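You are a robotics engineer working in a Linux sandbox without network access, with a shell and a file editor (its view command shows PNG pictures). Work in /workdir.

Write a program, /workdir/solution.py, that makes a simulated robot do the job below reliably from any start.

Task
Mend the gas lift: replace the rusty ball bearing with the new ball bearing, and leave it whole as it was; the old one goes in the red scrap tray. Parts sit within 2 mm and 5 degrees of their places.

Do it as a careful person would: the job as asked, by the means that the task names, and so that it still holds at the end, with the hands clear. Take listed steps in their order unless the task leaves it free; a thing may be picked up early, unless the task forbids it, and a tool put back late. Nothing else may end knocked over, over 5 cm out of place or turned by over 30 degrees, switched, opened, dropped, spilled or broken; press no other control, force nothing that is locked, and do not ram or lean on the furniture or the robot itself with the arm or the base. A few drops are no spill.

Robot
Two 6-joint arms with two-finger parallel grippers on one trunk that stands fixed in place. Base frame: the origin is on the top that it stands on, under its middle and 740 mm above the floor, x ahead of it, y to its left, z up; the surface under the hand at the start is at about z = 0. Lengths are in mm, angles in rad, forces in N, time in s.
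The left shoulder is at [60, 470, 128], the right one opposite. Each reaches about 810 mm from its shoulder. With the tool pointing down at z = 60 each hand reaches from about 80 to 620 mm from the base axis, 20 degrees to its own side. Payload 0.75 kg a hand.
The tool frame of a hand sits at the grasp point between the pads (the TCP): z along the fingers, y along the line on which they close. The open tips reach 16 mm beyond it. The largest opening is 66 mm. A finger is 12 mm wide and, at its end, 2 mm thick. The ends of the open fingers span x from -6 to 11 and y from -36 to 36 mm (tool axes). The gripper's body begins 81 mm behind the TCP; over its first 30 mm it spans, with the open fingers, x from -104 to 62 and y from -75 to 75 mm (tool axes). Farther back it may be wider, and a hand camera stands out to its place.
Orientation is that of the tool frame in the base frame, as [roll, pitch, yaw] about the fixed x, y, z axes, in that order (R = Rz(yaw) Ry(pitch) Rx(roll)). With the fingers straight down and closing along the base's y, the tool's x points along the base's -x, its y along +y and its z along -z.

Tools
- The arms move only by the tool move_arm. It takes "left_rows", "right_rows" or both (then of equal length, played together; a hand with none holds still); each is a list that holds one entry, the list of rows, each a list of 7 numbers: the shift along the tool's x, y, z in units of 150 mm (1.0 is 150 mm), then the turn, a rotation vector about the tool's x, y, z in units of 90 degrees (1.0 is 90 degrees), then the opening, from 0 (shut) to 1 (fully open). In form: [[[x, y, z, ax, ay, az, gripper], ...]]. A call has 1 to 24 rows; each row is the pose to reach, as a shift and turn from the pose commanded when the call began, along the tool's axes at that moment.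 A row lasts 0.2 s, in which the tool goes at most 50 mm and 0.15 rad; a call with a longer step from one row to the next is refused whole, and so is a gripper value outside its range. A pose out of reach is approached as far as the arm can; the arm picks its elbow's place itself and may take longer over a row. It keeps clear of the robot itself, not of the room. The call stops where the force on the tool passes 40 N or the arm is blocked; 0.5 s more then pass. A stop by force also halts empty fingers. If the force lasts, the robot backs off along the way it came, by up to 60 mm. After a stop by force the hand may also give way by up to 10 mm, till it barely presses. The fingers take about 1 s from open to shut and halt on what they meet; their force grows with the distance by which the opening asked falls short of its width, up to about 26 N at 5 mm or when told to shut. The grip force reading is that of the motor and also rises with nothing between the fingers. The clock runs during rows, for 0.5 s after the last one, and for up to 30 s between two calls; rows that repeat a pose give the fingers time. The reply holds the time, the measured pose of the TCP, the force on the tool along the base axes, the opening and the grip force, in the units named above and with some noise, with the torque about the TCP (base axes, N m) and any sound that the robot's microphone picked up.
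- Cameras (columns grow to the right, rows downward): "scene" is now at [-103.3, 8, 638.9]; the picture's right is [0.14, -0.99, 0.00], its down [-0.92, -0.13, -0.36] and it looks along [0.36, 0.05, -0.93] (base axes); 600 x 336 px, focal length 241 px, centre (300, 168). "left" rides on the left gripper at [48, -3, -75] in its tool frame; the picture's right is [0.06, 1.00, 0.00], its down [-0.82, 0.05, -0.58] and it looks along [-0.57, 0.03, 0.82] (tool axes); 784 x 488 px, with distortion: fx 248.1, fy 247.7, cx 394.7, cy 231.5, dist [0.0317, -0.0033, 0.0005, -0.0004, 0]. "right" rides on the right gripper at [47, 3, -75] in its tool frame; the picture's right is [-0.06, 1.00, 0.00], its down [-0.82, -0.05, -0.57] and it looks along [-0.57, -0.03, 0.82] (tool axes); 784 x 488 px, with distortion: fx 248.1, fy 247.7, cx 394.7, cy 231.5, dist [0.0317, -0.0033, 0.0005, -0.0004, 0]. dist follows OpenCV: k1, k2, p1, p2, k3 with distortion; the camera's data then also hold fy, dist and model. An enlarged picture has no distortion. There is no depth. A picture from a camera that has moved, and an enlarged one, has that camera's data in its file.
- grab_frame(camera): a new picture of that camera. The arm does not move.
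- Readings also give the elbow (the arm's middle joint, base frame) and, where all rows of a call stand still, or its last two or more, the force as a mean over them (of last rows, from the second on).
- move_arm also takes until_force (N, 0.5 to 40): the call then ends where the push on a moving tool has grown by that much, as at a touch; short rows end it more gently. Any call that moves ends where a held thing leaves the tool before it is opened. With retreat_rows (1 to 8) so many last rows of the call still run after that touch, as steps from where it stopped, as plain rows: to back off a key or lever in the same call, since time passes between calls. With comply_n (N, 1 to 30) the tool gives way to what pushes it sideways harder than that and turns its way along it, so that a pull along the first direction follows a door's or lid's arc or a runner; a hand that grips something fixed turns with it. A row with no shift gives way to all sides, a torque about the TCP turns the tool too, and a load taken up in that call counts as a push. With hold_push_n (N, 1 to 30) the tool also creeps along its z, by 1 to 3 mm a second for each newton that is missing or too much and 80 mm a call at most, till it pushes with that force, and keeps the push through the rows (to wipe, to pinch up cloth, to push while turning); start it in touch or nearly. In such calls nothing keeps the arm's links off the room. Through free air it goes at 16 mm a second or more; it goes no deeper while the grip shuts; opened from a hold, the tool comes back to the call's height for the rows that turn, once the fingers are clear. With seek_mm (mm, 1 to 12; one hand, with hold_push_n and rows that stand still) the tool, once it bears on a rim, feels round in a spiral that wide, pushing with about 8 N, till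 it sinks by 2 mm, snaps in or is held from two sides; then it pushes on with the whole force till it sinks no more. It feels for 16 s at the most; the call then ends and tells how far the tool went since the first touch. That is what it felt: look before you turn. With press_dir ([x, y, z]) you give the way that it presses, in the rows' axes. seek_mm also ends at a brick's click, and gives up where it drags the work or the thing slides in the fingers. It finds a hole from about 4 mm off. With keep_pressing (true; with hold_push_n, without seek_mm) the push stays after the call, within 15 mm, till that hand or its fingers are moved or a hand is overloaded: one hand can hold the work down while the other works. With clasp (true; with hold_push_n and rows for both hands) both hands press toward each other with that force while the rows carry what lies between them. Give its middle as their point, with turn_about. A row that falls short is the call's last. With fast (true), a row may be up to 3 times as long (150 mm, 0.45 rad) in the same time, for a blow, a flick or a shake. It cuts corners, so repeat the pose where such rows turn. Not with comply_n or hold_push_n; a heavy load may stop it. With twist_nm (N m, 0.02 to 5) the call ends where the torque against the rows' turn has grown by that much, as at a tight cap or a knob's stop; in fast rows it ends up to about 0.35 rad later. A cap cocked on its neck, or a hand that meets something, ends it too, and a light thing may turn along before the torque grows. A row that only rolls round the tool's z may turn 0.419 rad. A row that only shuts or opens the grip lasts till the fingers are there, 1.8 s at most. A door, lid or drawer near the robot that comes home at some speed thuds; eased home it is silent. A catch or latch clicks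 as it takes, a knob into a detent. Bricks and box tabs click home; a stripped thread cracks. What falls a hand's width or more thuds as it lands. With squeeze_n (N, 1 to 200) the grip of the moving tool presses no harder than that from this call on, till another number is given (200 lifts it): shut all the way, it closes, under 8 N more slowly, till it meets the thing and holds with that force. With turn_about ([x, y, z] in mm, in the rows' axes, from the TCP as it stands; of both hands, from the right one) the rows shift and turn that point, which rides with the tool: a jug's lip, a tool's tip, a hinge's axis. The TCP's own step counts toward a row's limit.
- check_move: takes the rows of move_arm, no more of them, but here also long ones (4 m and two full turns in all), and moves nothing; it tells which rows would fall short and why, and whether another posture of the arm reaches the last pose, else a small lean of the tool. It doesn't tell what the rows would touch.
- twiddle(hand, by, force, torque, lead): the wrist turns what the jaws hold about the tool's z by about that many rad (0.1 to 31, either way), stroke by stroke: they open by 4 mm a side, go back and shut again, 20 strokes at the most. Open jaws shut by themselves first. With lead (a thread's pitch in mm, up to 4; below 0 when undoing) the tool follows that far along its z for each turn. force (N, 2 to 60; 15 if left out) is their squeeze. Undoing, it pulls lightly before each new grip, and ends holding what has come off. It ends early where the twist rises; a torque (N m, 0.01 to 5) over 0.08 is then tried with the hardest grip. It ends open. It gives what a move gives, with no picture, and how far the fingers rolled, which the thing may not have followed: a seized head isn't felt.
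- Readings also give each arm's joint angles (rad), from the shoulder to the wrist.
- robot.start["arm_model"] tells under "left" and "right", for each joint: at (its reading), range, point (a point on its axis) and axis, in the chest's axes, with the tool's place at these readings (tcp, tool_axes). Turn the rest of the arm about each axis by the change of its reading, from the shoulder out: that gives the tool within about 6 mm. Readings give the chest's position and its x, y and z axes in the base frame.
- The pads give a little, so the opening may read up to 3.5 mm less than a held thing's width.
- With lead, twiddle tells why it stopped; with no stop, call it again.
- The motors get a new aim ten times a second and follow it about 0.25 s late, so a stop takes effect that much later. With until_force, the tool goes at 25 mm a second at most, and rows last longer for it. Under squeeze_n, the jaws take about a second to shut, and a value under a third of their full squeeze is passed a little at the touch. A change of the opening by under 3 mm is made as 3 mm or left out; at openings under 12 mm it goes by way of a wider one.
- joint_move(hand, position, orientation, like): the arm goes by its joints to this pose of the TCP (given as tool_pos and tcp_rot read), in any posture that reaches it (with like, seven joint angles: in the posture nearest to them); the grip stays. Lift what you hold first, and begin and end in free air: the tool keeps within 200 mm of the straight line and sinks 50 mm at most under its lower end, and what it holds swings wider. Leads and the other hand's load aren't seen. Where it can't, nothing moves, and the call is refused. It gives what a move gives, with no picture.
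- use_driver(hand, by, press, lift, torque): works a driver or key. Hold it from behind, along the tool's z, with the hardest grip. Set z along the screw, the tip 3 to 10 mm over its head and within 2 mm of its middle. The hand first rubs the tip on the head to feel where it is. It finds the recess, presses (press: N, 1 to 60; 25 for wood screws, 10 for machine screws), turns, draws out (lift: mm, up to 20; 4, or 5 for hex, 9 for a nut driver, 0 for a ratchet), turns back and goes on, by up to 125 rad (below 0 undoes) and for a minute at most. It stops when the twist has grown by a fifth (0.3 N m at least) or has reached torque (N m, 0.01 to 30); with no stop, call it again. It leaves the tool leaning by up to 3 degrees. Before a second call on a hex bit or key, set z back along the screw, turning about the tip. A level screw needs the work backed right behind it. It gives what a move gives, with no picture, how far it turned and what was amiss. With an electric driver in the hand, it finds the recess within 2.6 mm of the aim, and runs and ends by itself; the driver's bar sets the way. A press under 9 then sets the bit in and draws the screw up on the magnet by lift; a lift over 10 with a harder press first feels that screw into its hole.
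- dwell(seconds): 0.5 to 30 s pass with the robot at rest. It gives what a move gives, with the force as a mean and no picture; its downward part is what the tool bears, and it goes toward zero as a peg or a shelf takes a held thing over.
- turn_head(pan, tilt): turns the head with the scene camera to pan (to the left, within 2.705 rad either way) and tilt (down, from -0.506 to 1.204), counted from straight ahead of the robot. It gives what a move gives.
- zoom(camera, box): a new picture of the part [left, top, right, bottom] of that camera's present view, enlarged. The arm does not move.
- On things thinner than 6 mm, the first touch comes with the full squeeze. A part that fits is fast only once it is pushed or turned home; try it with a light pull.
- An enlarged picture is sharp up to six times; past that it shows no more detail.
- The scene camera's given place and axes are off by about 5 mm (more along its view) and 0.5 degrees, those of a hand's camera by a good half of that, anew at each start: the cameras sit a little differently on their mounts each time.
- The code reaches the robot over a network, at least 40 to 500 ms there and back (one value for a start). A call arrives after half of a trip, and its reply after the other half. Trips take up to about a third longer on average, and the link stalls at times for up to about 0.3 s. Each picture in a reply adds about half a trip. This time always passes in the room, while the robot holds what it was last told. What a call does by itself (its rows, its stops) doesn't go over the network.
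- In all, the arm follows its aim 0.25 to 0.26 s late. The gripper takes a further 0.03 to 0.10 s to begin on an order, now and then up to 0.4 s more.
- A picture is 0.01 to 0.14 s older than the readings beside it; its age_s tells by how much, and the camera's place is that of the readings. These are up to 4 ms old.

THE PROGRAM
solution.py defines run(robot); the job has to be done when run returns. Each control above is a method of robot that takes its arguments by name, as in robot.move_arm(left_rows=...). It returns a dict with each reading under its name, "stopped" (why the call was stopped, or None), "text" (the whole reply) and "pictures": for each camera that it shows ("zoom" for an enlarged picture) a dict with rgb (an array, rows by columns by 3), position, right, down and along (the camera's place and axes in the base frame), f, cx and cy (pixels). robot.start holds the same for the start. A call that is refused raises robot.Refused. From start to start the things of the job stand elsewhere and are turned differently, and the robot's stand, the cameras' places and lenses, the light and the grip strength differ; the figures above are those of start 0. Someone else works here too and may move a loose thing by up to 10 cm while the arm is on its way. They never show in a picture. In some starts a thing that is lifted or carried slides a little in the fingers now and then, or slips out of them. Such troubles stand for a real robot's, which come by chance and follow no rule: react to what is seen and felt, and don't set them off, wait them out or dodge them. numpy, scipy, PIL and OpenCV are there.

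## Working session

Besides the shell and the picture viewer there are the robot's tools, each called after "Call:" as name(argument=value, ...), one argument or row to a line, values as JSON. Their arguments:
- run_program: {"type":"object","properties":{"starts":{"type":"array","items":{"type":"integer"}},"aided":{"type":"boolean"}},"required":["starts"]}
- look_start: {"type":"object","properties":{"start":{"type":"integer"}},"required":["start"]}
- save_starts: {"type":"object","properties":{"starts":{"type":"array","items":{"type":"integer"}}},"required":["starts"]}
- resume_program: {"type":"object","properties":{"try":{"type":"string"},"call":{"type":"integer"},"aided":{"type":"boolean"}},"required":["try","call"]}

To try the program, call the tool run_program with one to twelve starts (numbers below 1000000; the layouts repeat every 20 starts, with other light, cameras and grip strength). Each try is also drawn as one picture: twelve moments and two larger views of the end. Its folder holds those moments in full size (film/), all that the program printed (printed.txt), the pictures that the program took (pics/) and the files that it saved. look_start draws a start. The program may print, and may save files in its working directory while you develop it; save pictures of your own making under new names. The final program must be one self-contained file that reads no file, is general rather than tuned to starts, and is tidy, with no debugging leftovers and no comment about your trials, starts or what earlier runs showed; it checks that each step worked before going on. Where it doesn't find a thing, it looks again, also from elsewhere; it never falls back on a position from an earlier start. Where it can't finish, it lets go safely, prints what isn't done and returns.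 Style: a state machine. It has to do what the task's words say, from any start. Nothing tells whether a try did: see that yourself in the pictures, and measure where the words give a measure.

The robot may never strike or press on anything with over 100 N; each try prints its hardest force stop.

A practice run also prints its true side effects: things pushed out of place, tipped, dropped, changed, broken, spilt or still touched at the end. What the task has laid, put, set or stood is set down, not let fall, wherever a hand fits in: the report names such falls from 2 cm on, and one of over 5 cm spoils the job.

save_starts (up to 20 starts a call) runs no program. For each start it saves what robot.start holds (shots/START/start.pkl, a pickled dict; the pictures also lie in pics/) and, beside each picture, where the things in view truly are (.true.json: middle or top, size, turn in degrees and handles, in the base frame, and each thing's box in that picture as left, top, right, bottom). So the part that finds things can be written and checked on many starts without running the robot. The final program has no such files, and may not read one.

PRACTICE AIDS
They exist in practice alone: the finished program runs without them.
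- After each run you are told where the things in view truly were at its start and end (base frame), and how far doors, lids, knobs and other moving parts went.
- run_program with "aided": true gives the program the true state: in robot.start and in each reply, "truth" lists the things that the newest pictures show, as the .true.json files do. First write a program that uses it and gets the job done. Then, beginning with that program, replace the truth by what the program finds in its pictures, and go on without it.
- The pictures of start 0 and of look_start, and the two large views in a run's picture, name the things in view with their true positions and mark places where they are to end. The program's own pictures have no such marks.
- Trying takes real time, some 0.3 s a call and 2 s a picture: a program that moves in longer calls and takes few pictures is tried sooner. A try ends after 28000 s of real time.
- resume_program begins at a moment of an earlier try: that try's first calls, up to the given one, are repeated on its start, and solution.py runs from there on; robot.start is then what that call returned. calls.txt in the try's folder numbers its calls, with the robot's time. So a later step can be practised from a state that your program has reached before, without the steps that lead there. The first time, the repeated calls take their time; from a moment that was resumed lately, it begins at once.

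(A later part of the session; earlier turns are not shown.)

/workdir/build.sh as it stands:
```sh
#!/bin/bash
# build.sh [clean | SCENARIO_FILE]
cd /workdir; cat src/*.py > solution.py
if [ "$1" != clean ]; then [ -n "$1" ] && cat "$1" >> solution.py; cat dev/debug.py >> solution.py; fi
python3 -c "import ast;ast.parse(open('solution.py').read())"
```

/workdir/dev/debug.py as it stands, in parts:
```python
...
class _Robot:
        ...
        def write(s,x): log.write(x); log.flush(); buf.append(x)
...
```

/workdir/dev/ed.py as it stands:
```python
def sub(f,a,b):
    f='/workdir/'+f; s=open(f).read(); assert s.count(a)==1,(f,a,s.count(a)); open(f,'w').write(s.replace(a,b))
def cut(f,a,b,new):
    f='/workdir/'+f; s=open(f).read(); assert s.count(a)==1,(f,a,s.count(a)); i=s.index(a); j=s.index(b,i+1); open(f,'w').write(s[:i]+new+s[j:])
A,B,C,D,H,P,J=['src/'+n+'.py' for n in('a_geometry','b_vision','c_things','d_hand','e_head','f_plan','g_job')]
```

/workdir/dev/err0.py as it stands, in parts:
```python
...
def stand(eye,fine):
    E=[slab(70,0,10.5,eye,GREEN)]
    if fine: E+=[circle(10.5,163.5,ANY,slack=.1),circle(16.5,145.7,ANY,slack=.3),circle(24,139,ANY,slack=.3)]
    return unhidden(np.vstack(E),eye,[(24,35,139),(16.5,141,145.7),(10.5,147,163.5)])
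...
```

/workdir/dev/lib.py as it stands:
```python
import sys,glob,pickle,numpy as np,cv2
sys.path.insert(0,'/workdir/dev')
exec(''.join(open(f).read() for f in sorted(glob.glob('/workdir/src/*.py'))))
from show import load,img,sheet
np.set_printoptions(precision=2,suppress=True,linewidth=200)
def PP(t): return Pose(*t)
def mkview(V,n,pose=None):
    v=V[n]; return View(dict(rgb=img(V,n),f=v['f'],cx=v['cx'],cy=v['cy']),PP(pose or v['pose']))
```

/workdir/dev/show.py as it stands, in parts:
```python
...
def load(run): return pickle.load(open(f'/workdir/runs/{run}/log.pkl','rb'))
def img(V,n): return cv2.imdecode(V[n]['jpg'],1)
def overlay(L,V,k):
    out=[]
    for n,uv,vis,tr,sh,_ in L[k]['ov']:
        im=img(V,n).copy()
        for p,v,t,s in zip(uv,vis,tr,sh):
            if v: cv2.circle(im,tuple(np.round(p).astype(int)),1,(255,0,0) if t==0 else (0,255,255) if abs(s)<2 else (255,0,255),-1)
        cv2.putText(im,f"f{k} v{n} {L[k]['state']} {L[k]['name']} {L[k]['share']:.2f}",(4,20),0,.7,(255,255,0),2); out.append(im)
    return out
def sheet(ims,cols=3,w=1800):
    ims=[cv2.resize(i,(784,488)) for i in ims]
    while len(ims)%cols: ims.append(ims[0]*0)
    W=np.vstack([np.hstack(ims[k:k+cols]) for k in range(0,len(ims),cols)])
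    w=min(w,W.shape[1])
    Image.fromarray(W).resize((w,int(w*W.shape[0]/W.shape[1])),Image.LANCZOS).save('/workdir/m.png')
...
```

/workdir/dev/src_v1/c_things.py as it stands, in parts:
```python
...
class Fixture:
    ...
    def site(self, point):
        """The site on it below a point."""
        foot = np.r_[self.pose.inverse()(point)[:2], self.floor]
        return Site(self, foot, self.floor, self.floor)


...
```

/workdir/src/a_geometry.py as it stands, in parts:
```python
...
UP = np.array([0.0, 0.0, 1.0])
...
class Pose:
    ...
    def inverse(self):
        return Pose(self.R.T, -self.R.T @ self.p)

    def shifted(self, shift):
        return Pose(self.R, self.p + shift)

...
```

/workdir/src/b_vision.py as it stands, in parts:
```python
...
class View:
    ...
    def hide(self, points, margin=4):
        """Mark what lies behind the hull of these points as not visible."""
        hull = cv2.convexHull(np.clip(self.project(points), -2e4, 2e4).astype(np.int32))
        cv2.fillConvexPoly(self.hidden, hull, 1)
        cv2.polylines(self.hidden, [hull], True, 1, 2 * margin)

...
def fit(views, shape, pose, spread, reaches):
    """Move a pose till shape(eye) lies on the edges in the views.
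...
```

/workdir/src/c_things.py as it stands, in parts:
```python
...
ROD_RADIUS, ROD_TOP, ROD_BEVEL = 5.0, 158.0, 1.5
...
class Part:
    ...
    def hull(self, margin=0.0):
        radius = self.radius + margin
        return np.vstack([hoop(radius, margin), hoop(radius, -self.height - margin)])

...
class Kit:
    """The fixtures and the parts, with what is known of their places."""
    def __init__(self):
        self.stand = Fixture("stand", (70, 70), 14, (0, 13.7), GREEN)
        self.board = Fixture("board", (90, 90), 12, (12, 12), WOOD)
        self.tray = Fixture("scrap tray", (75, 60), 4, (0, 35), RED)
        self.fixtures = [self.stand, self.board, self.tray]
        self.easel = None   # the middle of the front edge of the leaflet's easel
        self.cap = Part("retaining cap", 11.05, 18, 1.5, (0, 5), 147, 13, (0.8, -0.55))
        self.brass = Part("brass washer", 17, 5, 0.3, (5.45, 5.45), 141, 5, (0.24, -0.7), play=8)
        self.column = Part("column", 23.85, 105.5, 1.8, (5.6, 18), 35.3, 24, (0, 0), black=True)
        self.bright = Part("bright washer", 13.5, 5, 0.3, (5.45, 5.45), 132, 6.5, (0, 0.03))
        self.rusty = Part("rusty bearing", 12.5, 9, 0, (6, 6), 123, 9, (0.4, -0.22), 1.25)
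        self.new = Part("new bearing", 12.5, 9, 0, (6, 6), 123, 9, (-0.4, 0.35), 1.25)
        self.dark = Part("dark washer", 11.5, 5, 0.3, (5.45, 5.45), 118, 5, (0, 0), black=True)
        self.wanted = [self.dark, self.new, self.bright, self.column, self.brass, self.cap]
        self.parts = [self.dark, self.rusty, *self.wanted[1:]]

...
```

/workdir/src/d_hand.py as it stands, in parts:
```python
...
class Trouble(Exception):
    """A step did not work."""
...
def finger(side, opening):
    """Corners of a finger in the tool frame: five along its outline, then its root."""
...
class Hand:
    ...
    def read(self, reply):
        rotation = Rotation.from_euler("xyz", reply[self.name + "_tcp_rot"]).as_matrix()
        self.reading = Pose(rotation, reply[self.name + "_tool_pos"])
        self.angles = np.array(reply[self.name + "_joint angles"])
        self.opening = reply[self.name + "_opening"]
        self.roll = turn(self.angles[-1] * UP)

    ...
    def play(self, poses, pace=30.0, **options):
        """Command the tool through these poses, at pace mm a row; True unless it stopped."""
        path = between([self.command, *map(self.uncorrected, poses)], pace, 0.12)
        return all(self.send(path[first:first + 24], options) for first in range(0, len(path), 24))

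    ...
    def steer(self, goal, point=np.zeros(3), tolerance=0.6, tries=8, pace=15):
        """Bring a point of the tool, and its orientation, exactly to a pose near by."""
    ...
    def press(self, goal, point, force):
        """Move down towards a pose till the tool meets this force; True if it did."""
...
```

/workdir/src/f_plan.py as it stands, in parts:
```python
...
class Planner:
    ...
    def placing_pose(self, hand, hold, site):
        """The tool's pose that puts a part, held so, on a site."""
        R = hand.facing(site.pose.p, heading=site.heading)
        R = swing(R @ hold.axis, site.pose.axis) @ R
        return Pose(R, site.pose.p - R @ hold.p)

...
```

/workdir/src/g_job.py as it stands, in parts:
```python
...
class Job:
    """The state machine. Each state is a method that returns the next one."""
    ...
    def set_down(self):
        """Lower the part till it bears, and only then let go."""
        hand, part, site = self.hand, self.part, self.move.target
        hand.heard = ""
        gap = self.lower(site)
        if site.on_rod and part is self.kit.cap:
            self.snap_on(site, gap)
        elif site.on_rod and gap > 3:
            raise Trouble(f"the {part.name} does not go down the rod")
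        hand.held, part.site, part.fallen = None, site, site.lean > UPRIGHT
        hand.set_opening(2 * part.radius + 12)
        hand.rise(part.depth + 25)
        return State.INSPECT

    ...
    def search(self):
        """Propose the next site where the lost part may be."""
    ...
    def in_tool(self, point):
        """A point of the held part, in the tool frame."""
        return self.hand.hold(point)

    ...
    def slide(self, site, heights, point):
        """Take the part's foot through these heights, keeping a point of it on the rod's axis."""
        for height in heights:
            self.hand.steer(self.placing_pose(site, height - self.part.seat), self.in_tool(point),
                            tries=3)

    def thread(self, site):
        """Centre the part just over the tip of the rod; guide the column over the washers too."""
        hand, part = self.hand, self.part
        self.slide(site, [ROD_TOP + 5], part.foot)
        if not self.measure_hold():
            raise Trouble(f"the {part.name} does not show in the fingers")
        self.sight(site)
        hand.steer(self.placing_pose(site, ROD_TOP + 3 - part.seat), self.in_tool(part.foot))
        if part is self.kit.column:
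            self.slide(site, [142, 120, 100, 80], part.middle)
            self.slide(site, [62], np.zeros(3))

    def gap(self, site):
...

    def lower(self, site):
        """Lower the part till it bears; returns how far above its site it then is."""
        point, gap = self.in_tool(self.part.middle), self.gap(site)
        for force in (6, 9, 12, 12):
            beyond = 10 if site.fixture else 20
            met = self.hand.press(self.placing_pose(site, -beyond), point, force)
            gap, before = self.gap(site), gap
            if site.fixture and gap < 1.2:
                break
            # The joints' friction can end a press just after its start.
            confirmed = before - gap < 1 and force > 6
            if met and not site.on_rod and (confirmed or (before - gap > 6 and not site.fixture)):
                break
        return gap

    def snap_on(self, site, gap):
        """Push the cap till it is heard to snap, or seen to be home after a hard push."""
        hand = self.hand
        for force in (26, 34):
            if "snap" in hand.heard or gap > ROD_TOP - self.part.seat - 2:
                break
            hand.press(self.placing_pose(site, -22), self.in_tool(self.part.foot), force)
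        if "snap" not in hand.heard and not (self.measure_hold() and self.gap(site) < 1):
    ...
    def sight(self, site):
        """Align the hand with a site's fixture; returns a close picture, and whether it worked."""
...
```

```bash
cd /workdir && sed -n '/^== line_up column call 3[01]/,/^== lift column call 341/p' runs/025_start38/log.txt | cut -c1-150 | sed 's/(right hand).*/STOP/; s/  */ /g' ; sed -n '/^== line_up column call 344/,/^== recover/p' runs/025_start25/log.txt | cut -c1-150 | sed 's/(right hand).*/STOP/; s/  */ /g' | tail -42
```

```text
== line_up column call 313
 fit#94 P:column [97] share 0.72 moved [-0.27 -0.2 0.52] [-0.19 0.07 -0. ] at [ 3.25 -0.32 -9.62] lean 179 n 1 col [-0.07 0.01]
 fit#95 stand [98] share 1.00 moved [-1.18 2.24 -0.23] [-0.06 0.16 -1.51] at [ 132.76 -310.54 -0.23]
 fit#96 stand_shape [98, 99] share 1.00 moved [0.02 0.03 0.22] [ 0.03 0.02 -0. ] at [ 133.96 -312.74 0.22]
 317 mv r 4 [-4.31 6.05 34.94] -> [147.6, -306.0, 259.0] F [1.8, 1.6, -0.5] o 48.1 
 318 mv r 2 [0.26 0.73 2.56] -> [147.3, -306.2, 256.8] F [1.5, 1.0, -0.3] o 48.1 
 319 mv r 2 [ 0.28 -0.48 -4.72] -> [147.2, -306.6, 257.4] F [1.2, 1.3, -1.3] o 48.1 
 miss [-0.79 -0.04 -0.29] 3
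 fit#97 P:column [100] share 0.69 moved [ 0.01 -0.04 -0.07] [-0.05 -0.03 0. ] at [ 3.26 -0.36 -9.69] lean 179 n 1 col [-0.01 -0.01]
 fit#98 stand [101] share 1.00 moved [ 0.51 -0.87 -0.47] [-0.14 0.04 0.57] at [ 134.45 -313.64 -0.47]
 fit#99 stand_shape [101, 102] share 0.99 moved [0.01 0.02 0.09] [ 0.03 0.02 -0. ] at [ 133.95 -312.75 0.09]
 323 mv r 2 [ 1.59 -1.47 5.53] -> [146.9, -308.2, 255.2] F [1.0, 3.1, 0.5] o 48.1 
 miss [-0.15 0.49 -0.51] 8
 324 mv r 3 [-0.68 3.49 19.01] -> [146.9, -308.7, 235.3] F [2.5, 2.0, 0.4] o 48.1 
 325 mv r 2 [-2.55 -0.94 -1.18] -> [146.9, -308.5, 235.1] F [0.0, -0.9, -3.0] o 48.1 
 326 mv r 2 [-0.84 -0.17 -3.1 ] -> [146.9, -307.8, 236.6] F [-0.4, -2.3, -6.3] o 48.1 
 miss [-0.03 0.11 -0.91] 3
 327 mv r 3 [ 1.53 3.03 27.55] -> [147.2, -308.0, 214.0] F [1.2, 0.7, -0.3] o 48.1 
 328 mv r 2 [-0.82 1.68 -3.15] -> [145.7, -307.3, 213.6] F [1.0, -0.1, -2.7] o 48.1 
 329 mv r 2 [ 0.13 -2.49 0.7 ] -> [145.7, -307.2, 213.6] F [0.1, 0.1, -1.9] o 48.1 
 miss [ 1.01 -0.23 0.08] 3
 330 mv r 3 [ 0.55 1.9 22.31] -> [147.7, -307.5, 194.7] F [1.4, 0.5, 0.8] o 48.1 
 331 mv r 2 [-1.02 1.74 -1.39] -> [147.3, -307.9, 193.3] F [0.3, -0.9, -3.2] o 48.1 
 332 mv r 2 [ 0.11 0.7 -0.59] -> [146.8, -307.2, 193.5] F [0.8, -1.6, -2.3] o 48.1 
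 miss [ 0.05 -0.19 0.17] 3
 333 mv r 3 [ 0.98 1.6 22.03] -> [146.6, -308.3, 173.8] F [1.7, 2.4, 0.2] o 48.1 
 334 mv r 2 [-2.27 -0.29 -2.68] -> [146.7, -307.7, 173.2] F [0.4, 0.5, -0.3] o 48.1 
 miss [ 0.06 -0.02 0.5 ] 3
 335 mv r 3 [ 0.25 1.16 19.73] -> [146.8, -308.1, 155.4] F [0.4, 0.1, 0.1] o 48.1 
 miss [0.24 0.48 0.29] 3
== set_down column call 335
 gap 26.4 [-0.09 -0.46]
 336 mv r 1 [-0.28 0.29 -0.93] -> [146.8, -308.0, 155.1] F [-0.9, -0.1, -2.4] o 48.1 
 337 mv r 10 [-0.59 3.93 37.22] {'until_force': 6} -> [146.9, -307.8, 151.2] F [-1.1, -2.3, 0.2] o 48.1 STOP
 gap 22.2 [ 0. -0.36]
 338 mv r 10 [-0.56 4.18 36.98] {'until_force': 9} -> [146.6, -308.1, 150.6] F [-0.9, -2.6, 0.2] o 48.1 STOP
 gap 21.6 [-0.42 -0.6 ]
 339 mv r 10 [-0.55 4.11 36.38] {'until_force': 12} -> [146.7, -308.1, 150.5] F [-1.1, -1.4, 0.4] o 48.1 STOP
 gap 21.5 [-0.32 -0.6 ]
 340 mv r 10 [-0.55 4.1 36.28] {'until_force': 12} -> [146.6, -308.2, 150.3] F [-0.7, 0.1, -0.8] o 48.1 STOP
 gap 21.3 [-0.42 -0.7 ]
Trouble in SET_DOWN: the column does not go down the rod
== recover column call 340
== lift column call 341
 350 mv r 2 [ 0.5 -1.34 -0.44] -> [160.3, -212.5, 257.1] F [0.8, 0.8, -4.1] o 48.1 
 miss [1.59 1.43 0.55] 3
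 fit#108 P:column [108] share 0.74 moved [-0.25 0. 0.56] [ 0.67 -0.55 -0.01] at [ 4.54 -0.19 -9.1 ] lean 179 n 1 col [-0.01 0.03]
 fit#109 stand [109] share 1.00 moved [-0.11 0.06 -0.43] [-0.04 0.03 -0.29] at [ 161.77 -211.41 -0.43]
 fit#110 stand_shape [109, 110] share 1.00 moved [0.15 0.01 0.26] [-0.06 -0.08 -0.02] at [ 162.04 -211.46 0.26]
 354 mv r 2 [-3.02 0.35 6.3 ] -> [161.5, -211.3, 257.7] F [0.3, 1.4, 0.1] o 48.1 
 355 mv r 2 [1.12 1.93 0.9 ] -> [160.2, -211.8, 255.5] F [-0.7, -1.3, -2.6] o 48.1 
 356 mv r 2 [-0.34 -1.2 -1.89] -> [160.4, -211.0, 255.5] F [-0.4, 0.3, -2.3] o 48.1 
 miss [-0.19 -0.06 0.53] 8
 357 mv r 3 [ 1.53 -0.57 20.9 ] -> [159.9, -211.9, 236.9] F [0.2, 2.0, 0.0] o 48.1 
 358 mv r 2 [-2.22 0.28 -2.68] -> [160.1, -211.4, 236.5] F [-0.8, -0.5, -2.8] o 48.1 
 359 mv r 2 [-0.43 0.01 0.4 ] -> [160.5, -210.6, 236.5] F [-0.4, 0.6, -1.1] o 48.1 
 miss [-0.29 -0.4 0.53] 3
 360 mv r 3 [ 2.52 -0.89 23.87] -> [162.6, -206.1, 230.4] F [1.9, 5.6, 21.3] o 48.1 
 361 mv r 3 [ 4.73 -0.91 15.41] -> [160.3, -213.6, 203.1] F [1.5, 3.5, 0.8] o 48.1 
 362 mv r 2 [ -2.99 3.43 -16.77] -> [159.6, -212.1, 208.6] F [-0.3, -0.1, -6.0] o 47.8 
 miss [1.07 2.09 6.29] 3
 363 mv r 2 [ 2.68 -1.71 19.71] -> [158.9, -214.1, 193.9] F [1.4, 4.2, -0.4] o 47.8 
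 364 mv r 2 [-6.8 0.19 -1.07] -> [160.1, -211.3, 193.9] F [-1.8, -5.9, -5.3] o 47.8 
 365 mv r 2 [ 2.42 -0.05 -2.73] -> [160.0, -211.5, 194.5] F [1.1, 1.6, -3.3] o 47.8 
 miss [0.19 0.61 0.51] 3
 366 mv r 3 [ 1.66 -0.89 26.92] -> [160.2, -213.2, 174.6] F [0.2, -0.6, 0.3] o 47.8 
 367 mv r 2 [-2.64 1.33 -4.49] -> [160.3, -212.9, 174.0] F [1.7, -2.7, -3.2] o 47.8 
 368 mv r 2 [-0.8 0.52 -2.4 ] -> [160.5, -212.6, 174.1] F [0.7, -1.4, -3.5] o 47.8 
 miss [-0.4 1.7 0.92] 3
 369 mv r 3 [ 1.34 -0.96 24.43] -> [161.2, -211.4, 156.2] F [1.0, -3.4, 2.0] o 48.1 
 370 mv r 2 [-1.53 0.76 -7.41] -> [161.2, -211.4, 156.1] F [2.6, -0.5, -2.6] o 47.8 
 371 mv r 2 [0.82 0.18 0.04] -> [161.4, -211.5, 156.3] F [2.7, 0.2, -3.0] o 47.8 
 miss [-1.24 0.5 0.74] 3
== set_down column call 371
 gap 26.0 [ 1.08 -0.32]
 372 mv r 1 [1.16 0.6 6.15] -> [161.4, -211.6, 156.4] F [2.6, -2.3, -1.6] o 47.8 
 373 mv r 10 [ 1.41 -0.03 37.4 ] {'until_force': 6} -> [161.4, -211.4, 151.4] F [-0.1, 0.5, -1.3] o 47.8 STOP
 gap 21.0 [ 1.21 -0.14]
 374 mv r 10 [ 0.74 -1.53 36.03] {'until_force': 9} -> [161.5, -211.7, 151.1] F [-0.7, 0.0, -2.6] o 47.8 STOP
 gap 20.7 [ 1.35 -0.36]
 375 mv r 9 [ 0.74 -1.51 35.73] {'until_force': 12} -> [161.5, -212.1, 150.7] F [-1.6, -1.9, -2.8] o 47.8 STOP
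 gap 20.3 [ 1.43 -0.6 ]
 376 mv r 9 [ 0.73 -1.5 35.33] {'until_force': 12} -> [161.5, -212.2, 150.6] F [-1.0, -3.4, -2.2] o 47.8 STOP
 gap 20.2 [ 1.43 -0.7 ]
Trouble in SET_DOWN: the column does not go down the rod
== recover column call 376
```

```bash
cd /workdir && cat > /tmp/t.py <<'EOF'
import glob,re
for d in sorted(glob.glob('/workdir/runs/02[15]*')):
    st='';o=[];F=0
    for l in open(d+'/log.txt'):
        if l.startswith('=='): st=l
        if 'column' in st and ('line_up' in st or 'set_down' in st):
            m=re.search(r'-> \[.*?, ([-\d.]+)\] F \[(.*?)\]',l)
            if m:
                f=[float(x) for x in m[2].split(',')]
                if max(map(abs,f))>7: o.append('F%d@%d'%(max(map(abs,f)),float(m[1])))
            if l.startswith('   gap'): o.append(re.sub(r'\s+',' ',l[7:]).strip().replace('[ ','['))
    i=[k for k,x in enumerate(o) if x.startswith(('25','26','27'))]
    print(d[-11:].replace('start',''),' '.join(o[2:])[:200])
EOF
python3 /tmp/t.py; python3 dev/show.py 2 025_start38 97 99 104 025_start25 108 2>&1 | tail -1
```

```text
/021_0 F7@217 26.6 [0.11 0.01] 1.4 [-0.01 -1.18] 1.3 [-0.01 -1.18] 1.3 [0.03 -1.19] 1.3 [0.05 -1.28]
021_10 25.2 [-1.45 -0.16] 17.6 [-2.58 -0.86] 0.9 [-2.62 0.64]
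021_11 F19@233 F35@231 26.5 [0.4 -0.85] 12.6 [0.07 -2.38] -1.2 [0.69 -1.23]
021_12 26.2 [1.32 0.13] 0.2 [0.66 0.11]
021_14 26.7 [0.18 -0.48] 0.9 [0.92 -0.11]
021_15 F16@235 26.9 [-0.22 -0.3 ] -0.3 [-0.52 0.32]
/021_7 27.1 [-0.58 -0.27] 15.1 [-1.64 -1.57] 0.6 [-1.72 0.14]
/021_8 26.7 [-0.44 0.67] 1.2 [-0.61 0.98] 1.1 [-0.58 1.2 ]
025_21 F7@258 26.7 [0.14 0.54] 16.0 [-0.34 -1.81] -0.3 [0.02 -1.44]
025_22 25.9 [-0.84 -0.39] 2.5 [-1.5 -0.16] 2.5 [-1.6 -0.26] 2.5 [-1.59 -0.36] 2.4 [-1.6 -0.36]
025_23 26.4 [-0.12 0.04] 17.0 [-0.74 -1.17] 1.3 [0.34 -0.47] 1.3 [0.39 -0.21] 1.1 [0.32 -0.11]
025_24 26.0 [-0.49 -0.78] 0.8 [-0.42 -0.73]
025_25 F21@230 26.0 [1.08 -0.32] 21.0 [1.21 -0.14] 20.7 [1.35 -0.36] 20.3 [1.43 -0.6 ] 20.2 [1.43 -0.7 ] 18.5 [-1. -0.48] 0.3 [-1.17 1.43] 26.4 [0.7 0.05] 21.8 [0.68 -0.25] 21.6 [0.8 -0.41] 20.1 [0.79 -1.41]
025_26 26.3 [-0.15 0.52] 15.8 [-2.03 0.08] 0.2 [-0.66 1.85]
025_29 26.5 [0.29 -0.44] 1.5 [-0.58 -0.53] 1.5 [-0.47 -0.58] 1.5 [-0.47 -0.98] 1.5 [-0.77 -1.28]
025_33 F17@232 26.5 [0.35 0.18] 17.5 [-0.91 -1.07] 1.3 [-0.58 -0.05] 1.1 [-0.88 -0.55]
025_36 26.9 [-0.45 0.14] 1.4 [-0.71 0.52] 1.4 [-0.76 0.44] 1.4 [-0.76 0.44] 1.4 [-0.81 0.41]
025_37 27.4 [0.6 -0.4] 0.6 [0.3 -0.62]
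025_38 26.4 [-0.09 -0.46] 22.2 [0. -0.36] 21.6 [-0.42 -0.6 ] 21.5 [-0.32 -0.6 ] 21.3 [-0.42 -0.7 ] 20.5 [1.29 0.03] 2.9 [1.59 0.88] 26.2 [-0.15 -1.01] 21.5 [-0.11 -1.15] 21.1 [-0.23 -1.46] F7@143 15.2 [-0.87
025_39 27.0 [0.37 -0.21] 1.0 [0.67 -0.62]
```

View /workdir/m.png

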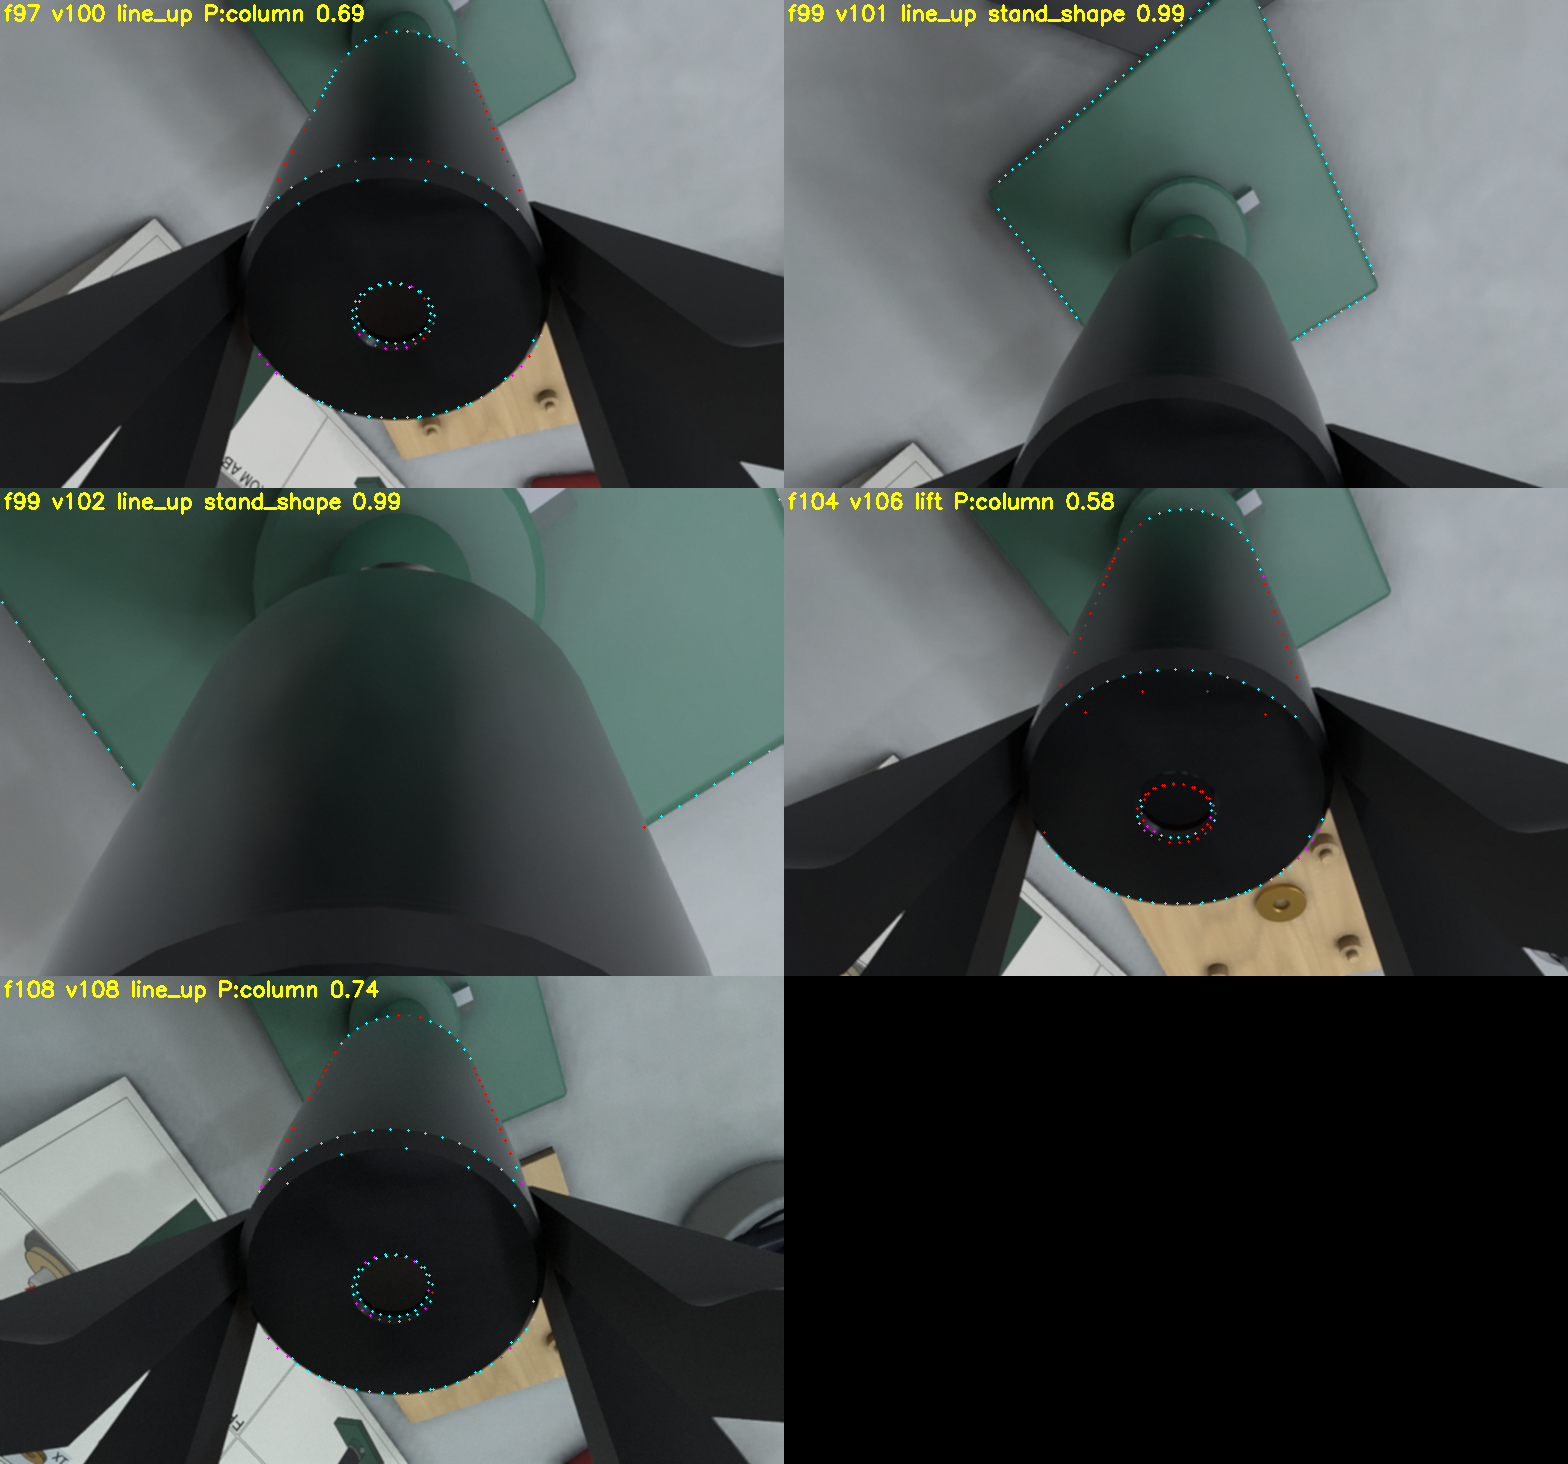

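```bash
cd /workdir && cat > solution.py <<'EOF'
def run(robot):
    print(robot.start["right_tool_pos"])
    r = robot.move_arm(right_rows=[[[0,0,0,0,0,0,0]]*2], hold_push_n=8, seek_mm=5)
    print(r["right_tool_pos"], r["right_force"], r["stopped"], r["t"] - robot.start["t"])
    print([l for l in r["text"].split("\n") if not l.startswith(("left_", "right_", "chest", "head"))])
    r = robot.move_arm(right_rows=[[[0,0,0,0,0,0,0]]*2])
    print(r["right_tool_pos"], r["right_force"], r["stopped"])
EOF
sed -n '339,341p' runs/025_start38/calls.txt | cut -c1-120
```

```text
339 367.3 s move_arm
340 368.5 s move_arm
341 368.8 s check_move
```

Call:
resume_program(
  try="025_start38",
  call=338,
)

```text
start 38: the program ran to its end; ended at 373 s after 2 calls; force stops 0; side effects: lift column is still touched; picture: runs/026_start38/film.png
truly, at the start (base frame, mm): gas lift stand middle [129.0, -306.0, 79.0], turned -86.0 degrees; new ball bearing middle [156.0, -14.0, 27.0], turned -100.0 degrees; lift column middle [129.0, -306.0, 88.0], turned -86.0 degrees; brass end washer middle [129.0, -306.0, 143.0], turned -86.0 degrees; retaining cap middle [129.0, -306.0, 156.0], turned -86.0 degrees; scrap tray top [185.0, 183.0, 4.0], turned -110.0 degrees; red scrap tray middle [185.0, 183.0, 18.0], turned -110.0 degrees
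truly, at the end (base frame, mm): gas lift stand middle [129.0, -306.0, 79.0], turned -86.0 degrees; lift column middle [129.0, -305.0, 88.0], turned -87.0 degrees; brass end washer middle [182.0, -78.0, 15.0], turned -77.0 degrees; retaining cap middle [186.0, -138.0, 21.0], turned -80.0 degrees; rusty ball bearing middle [181.0, 180.0, 9.0], turned -67.0 degrees; scrap tray top [180.0, 180.0, 4.0], turned -110.0 degrees; bearing board middle [196.0, -72.0, 14.0], turned -100.0 degrees; gas lift leaflet middle [422.0, -78.0, 133.0], turned -88.0 degrees; red scrap tray middle [180.0, 180.0, 18.0], turned -110.0 degrees
[146.6, -308.1, 150.4]
[146.4, -309.7, 130.0] [0.4, 0.5, 1.1] stopped in row 2 (right hand): it sank and bears again, or is held from two sides; the commanded pose is now the measured one 5.900000000000034
['t: 371.8', "right joints allow a turn about the tool's z of: [2.793, -3.142]", 'the right tool went since the first touch: [-0.2, -1.4, -20.2]', 'stopped in row 2 (right hand): it sank and bears again, or is held from two sides; the commanded pose is now the measured one']
[146.4, -309.7, 130.1] [0.4, -0.4, 0.0] None
```

Call:
resume_program(
  try="025_start25",
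  call=374,
)

```text
start 25: the program ran to its end; ended at 445 s after 2 calls; force stops 0; side effects: lift column is still touched; picture: runs/027_start25/film.png
truly, at the start (base frame, mm): gas lift stand middle [162.0, -215.0, 79.0], turned -91.0 degrees; new ball bearing middle [148.0, 26.0, 27.0], turned -90.0 degrees; lift column middle [162.0, -215.0, 88.0], turned -91.0 degrees; brass end washer middle [162.0, -215.0, 143.0], turned -91.0 degrees; retaining cap middle [162.0, -215.0, 156.0], turned -91.0 degrees; scrap tray top [109.0, 229.0, 4.0], turned -63.0 degrees; red scrap tray middle [109.0, 229.0, 18.0], turned -63.0 degrees
truly, at the end (base frame, mm): gas lift stand middle [162.0, -215.0, 79.0], turned -91.0 degrees; lift column middle [163.0, -215.0, 88.0], turned -81.0 degrees; brass end washer middle [184.0, -25.0, 15.0], turned -84.0 degrees; retaining cap middle [198.0, -92.0, 21.0], turned -89.0 degrees; rusty ball bearing middle [112.0, 228.0, 9.0], turned -55.0 degrees; scrap tray top [109.0, 229.0, 4.0], turned -63.0 degrees; bearing board middle [199.0, -24.0, 14.0], turned -90.0 degrees; gas lift leaflet middle [414.0, -45.0, 133.0], turned -90.0 degrees; red scrap tray middle [109.0, 229.0, 18.0], turned -63.0 degrees
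[161.6, -211.8, 151.1]
[161.6, -213.3, 130.4] [0.7, 0.8, 2.0] stopped in row 2 (right hand): it sank and bears again, or is held from two sides; the commanded pose is now the measured one 8.800000000000011
['t: 444.3', "right joints allow a turn about the tool's z of: [2.967, -2.967]", 'the right tool went since the first touch: [-0.1, -1.4, -20.6]', 'stopped in row 2 (right hand): it sank and bears again, or is held from two sides; the commanded pose is now the measured one']
[161.6, -213.3, 130.4] [0.7, 0.8, 1.1] None
```

```bash
cd /workdir && cat > /tmp/t.py <<'EOF'
import sys; sys.path.insert(0,'/workdir/dev')
from lib import *
from show import overlay
ims=[]
for run in ['023_start3','023_start4','023_start6','022_start3']:
    L,V=load(run)
    for k,l in enumerate(L):
        if l['name']=='P:column' and l['share']>.6 and l['state'] in('inspect','approach'):
            pose=PP(l['pose']); eye=pose.inverse()(l['ov'][0][5][1])
            if eye[2]<-130 and len(ims)<2:
                im=img(V,l['ov'][0][0]); ims.append((255*(im/255.)**.45).astype(np.uint8)); ims+=overlay(L,V,k); print(run,k,eye)
sheet(ims,2,1300)
EOF
python3 /tmp/t.py; for r in 021_start11 025_start33; do awk '/^== line_up column/{n++} n==2' runs/$r/log.txt | grep -B9 -A4 -m1 -E "F \[[^]]*, (1[5-9]|[23][0-9])\.[0-9]\]" | cut -c1-130 | sed 's/  */ /g'; echo; done
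```

```text
023_start3 43 [-137.1    32.55 -174.39]
 fit#98 P:column [99] share 0.75 moved [ 0.01 0.01 -0.01] [-0.1 0.03 0. ] at [ 3.84 -0.12 -7.99] lean 180 n 1 col [-0. 0
 fit#99 stand [100] share 1.00 moved [ 0.07 -0.64 0.01] [-0.11 -0.01 0.19] at [ 219.01 -225.84 0.01]
 fit#100 stand_shape [100, 101] share 1.00 moved [0.04 0.02 0.11] [ 0. -0.01 -0. ] at [ 218.98 -225.18 0.11]
 314 mv r 2 [-2.1 -0.65 7.72] -> [211.7, -209.1, 256.6] F [0.8, -0.3, -0.9] o 47.9 
 315 mv r 2 [-0.32 -0.98 -5.41] -> [212.2, -209.0, 255.9] F [1.7, 2.2, -2.5] o 47.9 
 miss [0.26 0.07 0.63] 8
 316 mv r 3 [ 3.98 0.61 16.8 ] -> [211.1, -211.0, 240.9] F [2.7, 4.7, -0.2] o 47.9 
 317 mv r 2 [-3.64 0.44 5.34] -> [211.7, -209.9, 237.3] F [-0.8, -0.9, -2.8] o 47.9 
 miss [0.33 0.25 0.28] 3
 318 mv r 3 [ 1.41 0.34 20. ] -> [212.5, -207.3, 233.0] F [1.0, 1.3, 19.1] o 48.1 
 319 mv r 3 [ 3.07 -0.88 17.76] -> [213.4, -205.5, 231.7] F [0.6, 2.4, 35.0] o 48.1 
 320 mv r 3 [ 3.84 0.05 14.74] -> [210.8, -212.1, 189.9] F [1.7, 4.8, 0.1] o 48.1 
 miss [ 2.74 5.58 25.25] 3
 321 mv r 2 [-0.04 0.31 -1.31] -> [209.9, -214.3, 184.4] F [1.8, 4.5, -1.4] o 48.1 

 348 mv r 2 [ 0.84 -0.53 -5.43] -> [237.7, -187.6, 257.4] F [0.3, 1.6, -2.1] o 49.4 
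 349 mv r 2 [ 2.45 -0.03 3.41] -> [237.4, -188.1, 256.9] F [1.0, 2.5, -1.6] o 49.4 
 350 mv r 2 [-1.47 0.05 -2.66] -> [237.2, -188.7, 257.2] F [0.0, -1.5, -4.6] o 49.4 
 351 mv r 2 [-0.68 0.81 -0.27] -> [237.4, -187.9, 257.2] F [-0.8, -0.4, -3.4] o 49.4 
 miss [-0.28 0.17 -0.39] 8
 352 mv r 3 [ 4.64 -0.59 18.35] -> [236.8, -188.7, 240.1] F [3.3, 5.9, -0.1] o 49.4 
 353 mv r 2 [-3.72 0.54 5.43] -> [236.9, -188.7, 237.2] F [-2.2, -5.2, -5.1] o 49.4 
 354 mv r 2 [-0.29 -0.14 -2.95] -> [237.2, -188.2, 237.3] F [-0.5, -0.2, -4.4] o 49.4 
 miss [-0.36 0.25 0.51] 3
 355 mv r 3 [ 3.04 0.38 23.74] -> [239.9, -183.3, 232.2] F [2.8, 4.4, 17.9] o 49.4 
 356 mv r 3 [ 5.54 0.23 17.83] -> [235.5, -190.4, 202.5] F [1.0, 1.4, 0.2] o 49.0 
 357 mv r 3 [ -3.15 -0.16 -19.46] -> [235.8, -190.6, 209.6] F [-0.3, 0.7, -5.8] o 49.0 
 miss [1.25 3.01 6.16] 3
 358 mv r 2 [ 1.99 0.12 23.39] -> [236.6, -188.9, 195.9] F [0.9, 2.3, -0.3] o 49.0 
```

View /workdir/m.png

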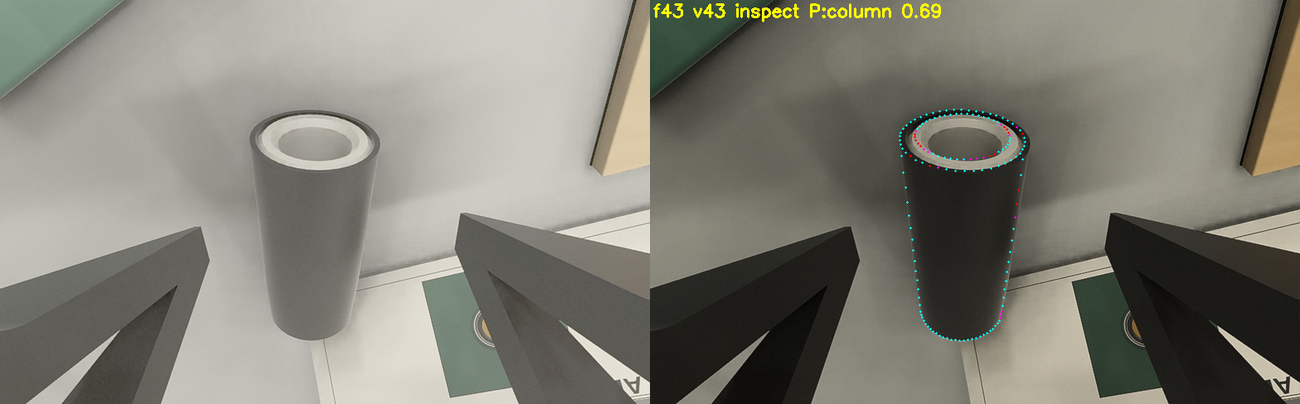

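```bash
cd /workdir && cat > /tmp/t.py <<'EOF'
import sys; sys.path.insert(0,'/workdir/dev')
from lib import *
kit=Kit()
for d in sorted(glob.glob('/workdir/runs/025*')):
    L,V=load(d.split('/')[-1]); o=[]
    for k,l in enumerate(L):
        if l['name']=='stand_shape' and l['state'] in('approach','inspect') and V[l['ov'][0][0]]['part'] in('brass washer','column'):
            n=l['ov'][0][0]; v=mkview(V,n,l['ov'][0][5]); ref=PP(l['pose']); tool=PP(V[n]['tool'])
            for s in(-1,1): v.hide(tool(finger(s,V[n]['opening'])))
            v.hide(tool(kit.column.hull()*[1,1,-1]+[3.5,0,-9]),6)
            pose,sh=fit([v],kit.stand.shape,ref,[0.02,0.02,0.04,10,10,5],[10,4,2,2,1.2,.8,.5])
            e=tool.R.T@(pose(140*UP)-ref(140*UP)); o.append('[%.1f %.1f]'%tuple(e[:2]))
    print(d[-2:],*o)
EOF
python3 /tmp/t.py
```

```text
21 [-0.3 -0.1] [-0.1 -0.3] [-0.1 -0.2] [-0.2 -0.2]
22 [-0.1 -0.7] [0.0 -0.6] [0.1 -0.5] [0.1 -0.6]
23 [-0.1 -0.1] [0.0 -0.1] [-0.1 -0.2] [-0.0 -0.2]
24 [0.1 -0.0] [0.0 -0.1] [-0.0 -0.1] [0.0 -0.1]
25 [-0.2 0.2] [-0.1 0.2] [-0.3 0.3] [-0.2 0.2] [-0.3 0.2] [-0.1 0.2] [-0.2 0.2]
26 [-0.3 -0.2] [-0.4 -0.3] [-0.5 -0.2] [-0.6 -0.1]
29 [-0.2 -0.0] [-0.3 0.3] [-0.3 0.1] [-0.2 0.1]
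33 [-0.1 0.0] [-0.3 0.2] [-0.3 0.0] [-0.2 0.0]
36 [-0.2 -0.4] [-0.3 -0.4] [-0.2 -0.3] [-0.1 -0.5]
37 [-0.0 0.1] [-0.1 -0.1] [-0.2 -0.1] [-0.2 -0.2]
38 [-0.3 -0.2] [-0.2 -0.2] [-0.3 -0.2] [-0.3 0.0]
39 [-0.1 0.0] [0.1 -0.1] [0.1 -0.2] [0.1 -0.2]
```

```bash
cd /workdir && cat > /tmp/e1.py <<'EOF'
import sys; sys.path.insert(0,'/workdir/dev')
from ed import *
sub(J,'''            self.slide(site, [142, 120, 100, 80], part.middle)
            self.slide(site, [62], np.zeros(3))
''','''            self.slide(site, [141, 128], part.foot)
            self.slide(site, [108, 87, 67], part.middle)
            self.sight(site)
            self.slide(site, [62], np.zeros(3))
''')
sub(J,'''        gap = self.lower(site)
        if site.on_rod and part is self.kit.cap:
            self.snap_on(site, gap)
        elif site.on_rod and gap > 3:
            raise Trouble(f"the {part.name} does not go down the rod")
''','''        self.lower(site)
        if self.is_caught(site):
            hand.feel_for_hole()
            self.lower(site)
        if self.is_caught(site):
            raise Trouble(f"the {part.name} does not go down the rod")
        if site.on_rod and part is self.kit.cap:
            self.snap_on(site)
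''')
sub(J,'''    def lower(self, site):
        """Lower the part till it bears; returns how far above its site it then is."""
        point, gap = self.in_tool(self.part.middle), self.gap(site)
        for force in (6, 9, 12, 12):
            beyond = 10 if site.fixture else 20
            met = self.hand.press(self.placing_pose(site, -beyond), point, force)
            gap, before = self.gap(site), gap
            if site.fixture and gap < 1.2:
                break
            # The joints' friction can end a press just after its start.
            confirmed = before - gap < 1 and force > 6
            if met and not site.on_rod and (confirmed or (before - gap > 6 and not site.fixture)):
                break
        return gap

    def snap_on(self, site, gap):
        """Push the cap till it is heard to snap, or seen to be home after a hard push."""
        hand = self.hand
        for force in (26, 34):
            if "snap" in hand.heard or gap > ROD_TOP - self.part.seat - 2:
                break
''','''    def is_caught(self, site):
        """Whether the held part, lowered, stays well above its seat on the rod."""
        return site.on_rod and self.gap(site) > (9 if self.part is self.kit.cap else 4)

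    def lower(self, site):
        """Lower the part till it bears."""
        point, gap = self.in_tool(self.part.middle), self.gap(site)
        for force in (6, 9, 12, 12):
            if site.fixture and gap < 1.2:
                break
            beyond = 10 if site.fixture else 20
            met = self.hand.press(self.placing_pose(site, -beyond), point, force)
            gap, before = self.gap(site), gap
            # The joints' friction can end a press just after its start.
            confirmed = before - gap < 1 and force > 6
            if met and not site.on_rod and (confirmed or (before - gap > 6 and not site.fixture)):
                break

    def snap_on(self, site):
        """Push the cap till it is heard to snap, or seen to be home after a hard push."""
        hand = self.hand
        for force in (26, 34):
            if "snap" in hand.heard:
                break
''')
s=open('/workdir/'+D).read().rstrip('\n')
open('/workdir/'+D,'w').write(s+'''

    def feel_for_hole(self):
        """Push down lightly and feel round in a spiral till the held part sinks."""
        self.play([self.aim] * 2, hold_push_n=8, seek_mm=5, press_dir=(-self.command.R[2]).tolist())
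        self.command, self.guessed = self.reading, True


''')
sub(C,'''(6, 6), 123, 9, (0.4, -0.22), 1.25)''','''(6, 6), 123, 7, (0.4, -0.22), 1.25)''')
EOF
python3 /tmp/e1.py; cat > dev/askew.py <<'EOF'

def _scenario():
    thread=Job.thread; rng=np.random.default_rng(); done=set()
    def t(self):
        thread(self)
        if self.part.name not in done:
            done.add(self.part.name); a=rng.uniform(0,6.28); d=np.array([np.cos(a),np.sin(a),0])*3.0
            h=self.hand; h.offset=h.offset+d; print('ASKEW',self.part.name,d)
            h.steer(h.pose.shifted(-d),tries=4)
    Job.thread=t
EOF
./build.sh dev/askew.py
```

```text
(no output)
```

Call:
run_program(
  starts=[25,38,11],
  aided=true,
)

```text
start 25: the program ran to its end; ended at 288 s after 240 calls; force stops 0; side effects: lift bearing is still touched; picture: runs/028_start25/film.png
truly, at the start (base frame, mm): gas lift stand middle [162.0, -215.0, 79.0], turned -91.0 degrees; new ball bearing middle [148.0, 26.0, 27.0], turned -90.0 degrees; lift column middle [162.0, -215.0, 88.0], turned -91.0 degrees; brass end washer middle [162.0, -215.0, 143.0], turned -91.0 degrees; retaining cap middle [162.0, -215.0, 156.0], turned -91.0 degrees; scrap tray top [109.0, 229.0, 4.0], turned -63.0 degrees; red scrap tray middle [109.0, 229.0, 18.0], turned -63.0 degrees
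truly, at the end (base frame, mm): gas lift stand middle [162.0, -215.0, 79.0], turned -91.0 degrees; rod bumper middle [162.0, -215.0, 107.0], turned -91.0 degrees; dark race washer middle [162.0, -215.0, 121.0], turned -91.0 degrees; new ball bearing middle [163.0, -217.0, 204.0], turned -103.0 degrees; bright race washer middle [243.0, -22.0, 15.0], turned -90.0 degrees; lift column middle [19.0, -208.0, 53.0], turned -61.0 degrees; brass end washer middle [182.0, -29.0, 15.0], turned -83.0 degrees; retaining cap middle [198.0, -89.0, 21.0], turned -88.0 degrees; rusty ball bearing middle [106.0, 228.0, 9.0], turned -75.0 degrees; scrap tray top [102.0, 228.0, 4.0], turned -63.0 degrees; bearing board middle [198.0, -24.0, 14.0], turned -90.0 degrees; gas lift leaflet middle [414.0, -45.0, 133.0], turned -90.0 degrees; red scrap tray middle [102.0, 228.0, 18.0], turned -63.0 degrees
Traceback (most recent call last):
TypeError: _scenario.<locals>.t() takes 1 positional argument but 2 were given real 293 s

start 38: the program ran to its end; ended at 267 s after 239 calls; force stops 0; side effects: lift bearing is still touched; picture: runs/028_start38/film.png
truly, at the start (base frame, mm): gas lift stand middle [129.0, -306.0, 79.0], turned -86.0 degrees; new ball bearing middle [156.0, -14.0, 27.0], turned -100.0 degrees; lift column middle [129.0, -306.0, 88.0], turned -86.0 degrees; brass end washer middle [129.0, -306.0, 143.0], turned -86.0 degrees; retaining cap middle [129.0, -306.0, 156.0], turned -86.0 degrees; scrap tray top [185.0, 183.0, 4.0], turned -110.0 degrees; red scrap tray middle [185.0, 183.0, 18.0], turned -110.0 degrees
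truly, at the end (base frame, mm): gas lift stand middle [129.0, -306.0, 79.0], turned -86.0 degrees; rod bumper middle [129.0, -306.0, 107.0], turned -86.0 degrees; dark race washer middle [129.0, -306.0, 121.0], turned -86.0 degrees; new ball bearing middle [129.0, -304.0, 203.0], turned -111.0 degrees; bright race washer middle [239.0, -83.0, 15.0], turned -85.0 degrees; lift column middle [289.0, -404.0, 53.0], turned -136.0 degrees; brass end washer middle [181.0, -76.0, 15.0], turned -77.0 degrees; retaining cap middle [187.0, -138.0, 21.0], turned -80.0 degrees; rusty ball bearing middle [183.0, 182.0, 9.0], turned -69.0 degrees; scrap tray top [182.0, 181.0, 4.0], turned -110.0 degrees; bearing board middle [196.0, -72.0, 14.0], turned -100.0 degrees; gas lift leaflet middle [422.0, -78.0, 133.0], turned -88.0 degrees; red scrap tray middle [182.0, 181.0, 18.0], turned -110.0 degrees
Traceback (most recent call last):
TypeError: _scenario.<locals>.t() takes 1 positional argument but 2 were given real 286 s

start 11: the program ran to its end; ended at 253 s after 232 calls; force stops 0; side effects: lift bearing is still touched; picture: runs/028_start11/film.png
truly, at the start (base frame, mm): gas lift stand middle [211.0, -219.0, 79.0], turned -93.0 degrees; new ball bearing middle [145.0, 36.0, 27.0], turned -86.0 degrees; lift column middle [211.0, -219.0, 88.0], turned -93.0 degrees; brass end washer middle [211.0, -219.0, 143.0], turned -93.0 degrees; retaining cap middle [211.0, -219.0, 156.0], turned -93.0 degrees; scrap tray top [194.0, 233.0, 4.0], turned -73.0 degrees; red scrap tray middle [194.0, 233.0, 18.0], turned -73.0 degrees
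truly, at the end (base frame, mm): gas lift stand middle [211.0, -219.0, 79.0], turned -93.0 degrees; rod bumper middle [211.0, -218.0, 107.0], turned -93.0 degrees; dark race washer middle [211.0, -218.0, 121.0], turned -93.0 degrees; new ball bearing middle [211.0, -217.0, 199.0], turned -110.0 degrees; bright race washer middle [133.0, -23.0, 15.0], turned -69.0 degrees; lift column middle [253.0, -359.0, 53.0], turned -123.0 degrees; brass end washer middle [184.0, -17.0, 15.0], turned -75.0 degrees; retaining cap middle [205.0, -75.0, 21.0], turned -80.0 degrees; rusty ball bearing middle [194.0, 233.0, 9.0], turned -71.0 degrees; scrap tray top [193.0, 232.0, 4.0], turned -73.0 degrees; bearing board middle [198.0, -10.0, 14.0], turned -86.0 degrees; gas lift leaflet middle [422.0, 6.0, 133.0], turned -93.0 degrees; red scrap tray middle [193.0, 232.0, 18.0], turned -73.0 degrees
Traceback (most recent call last):
TypeError: _scenario.<locals>.t() takes 1 positional argument but 2 were given real 269 s
```

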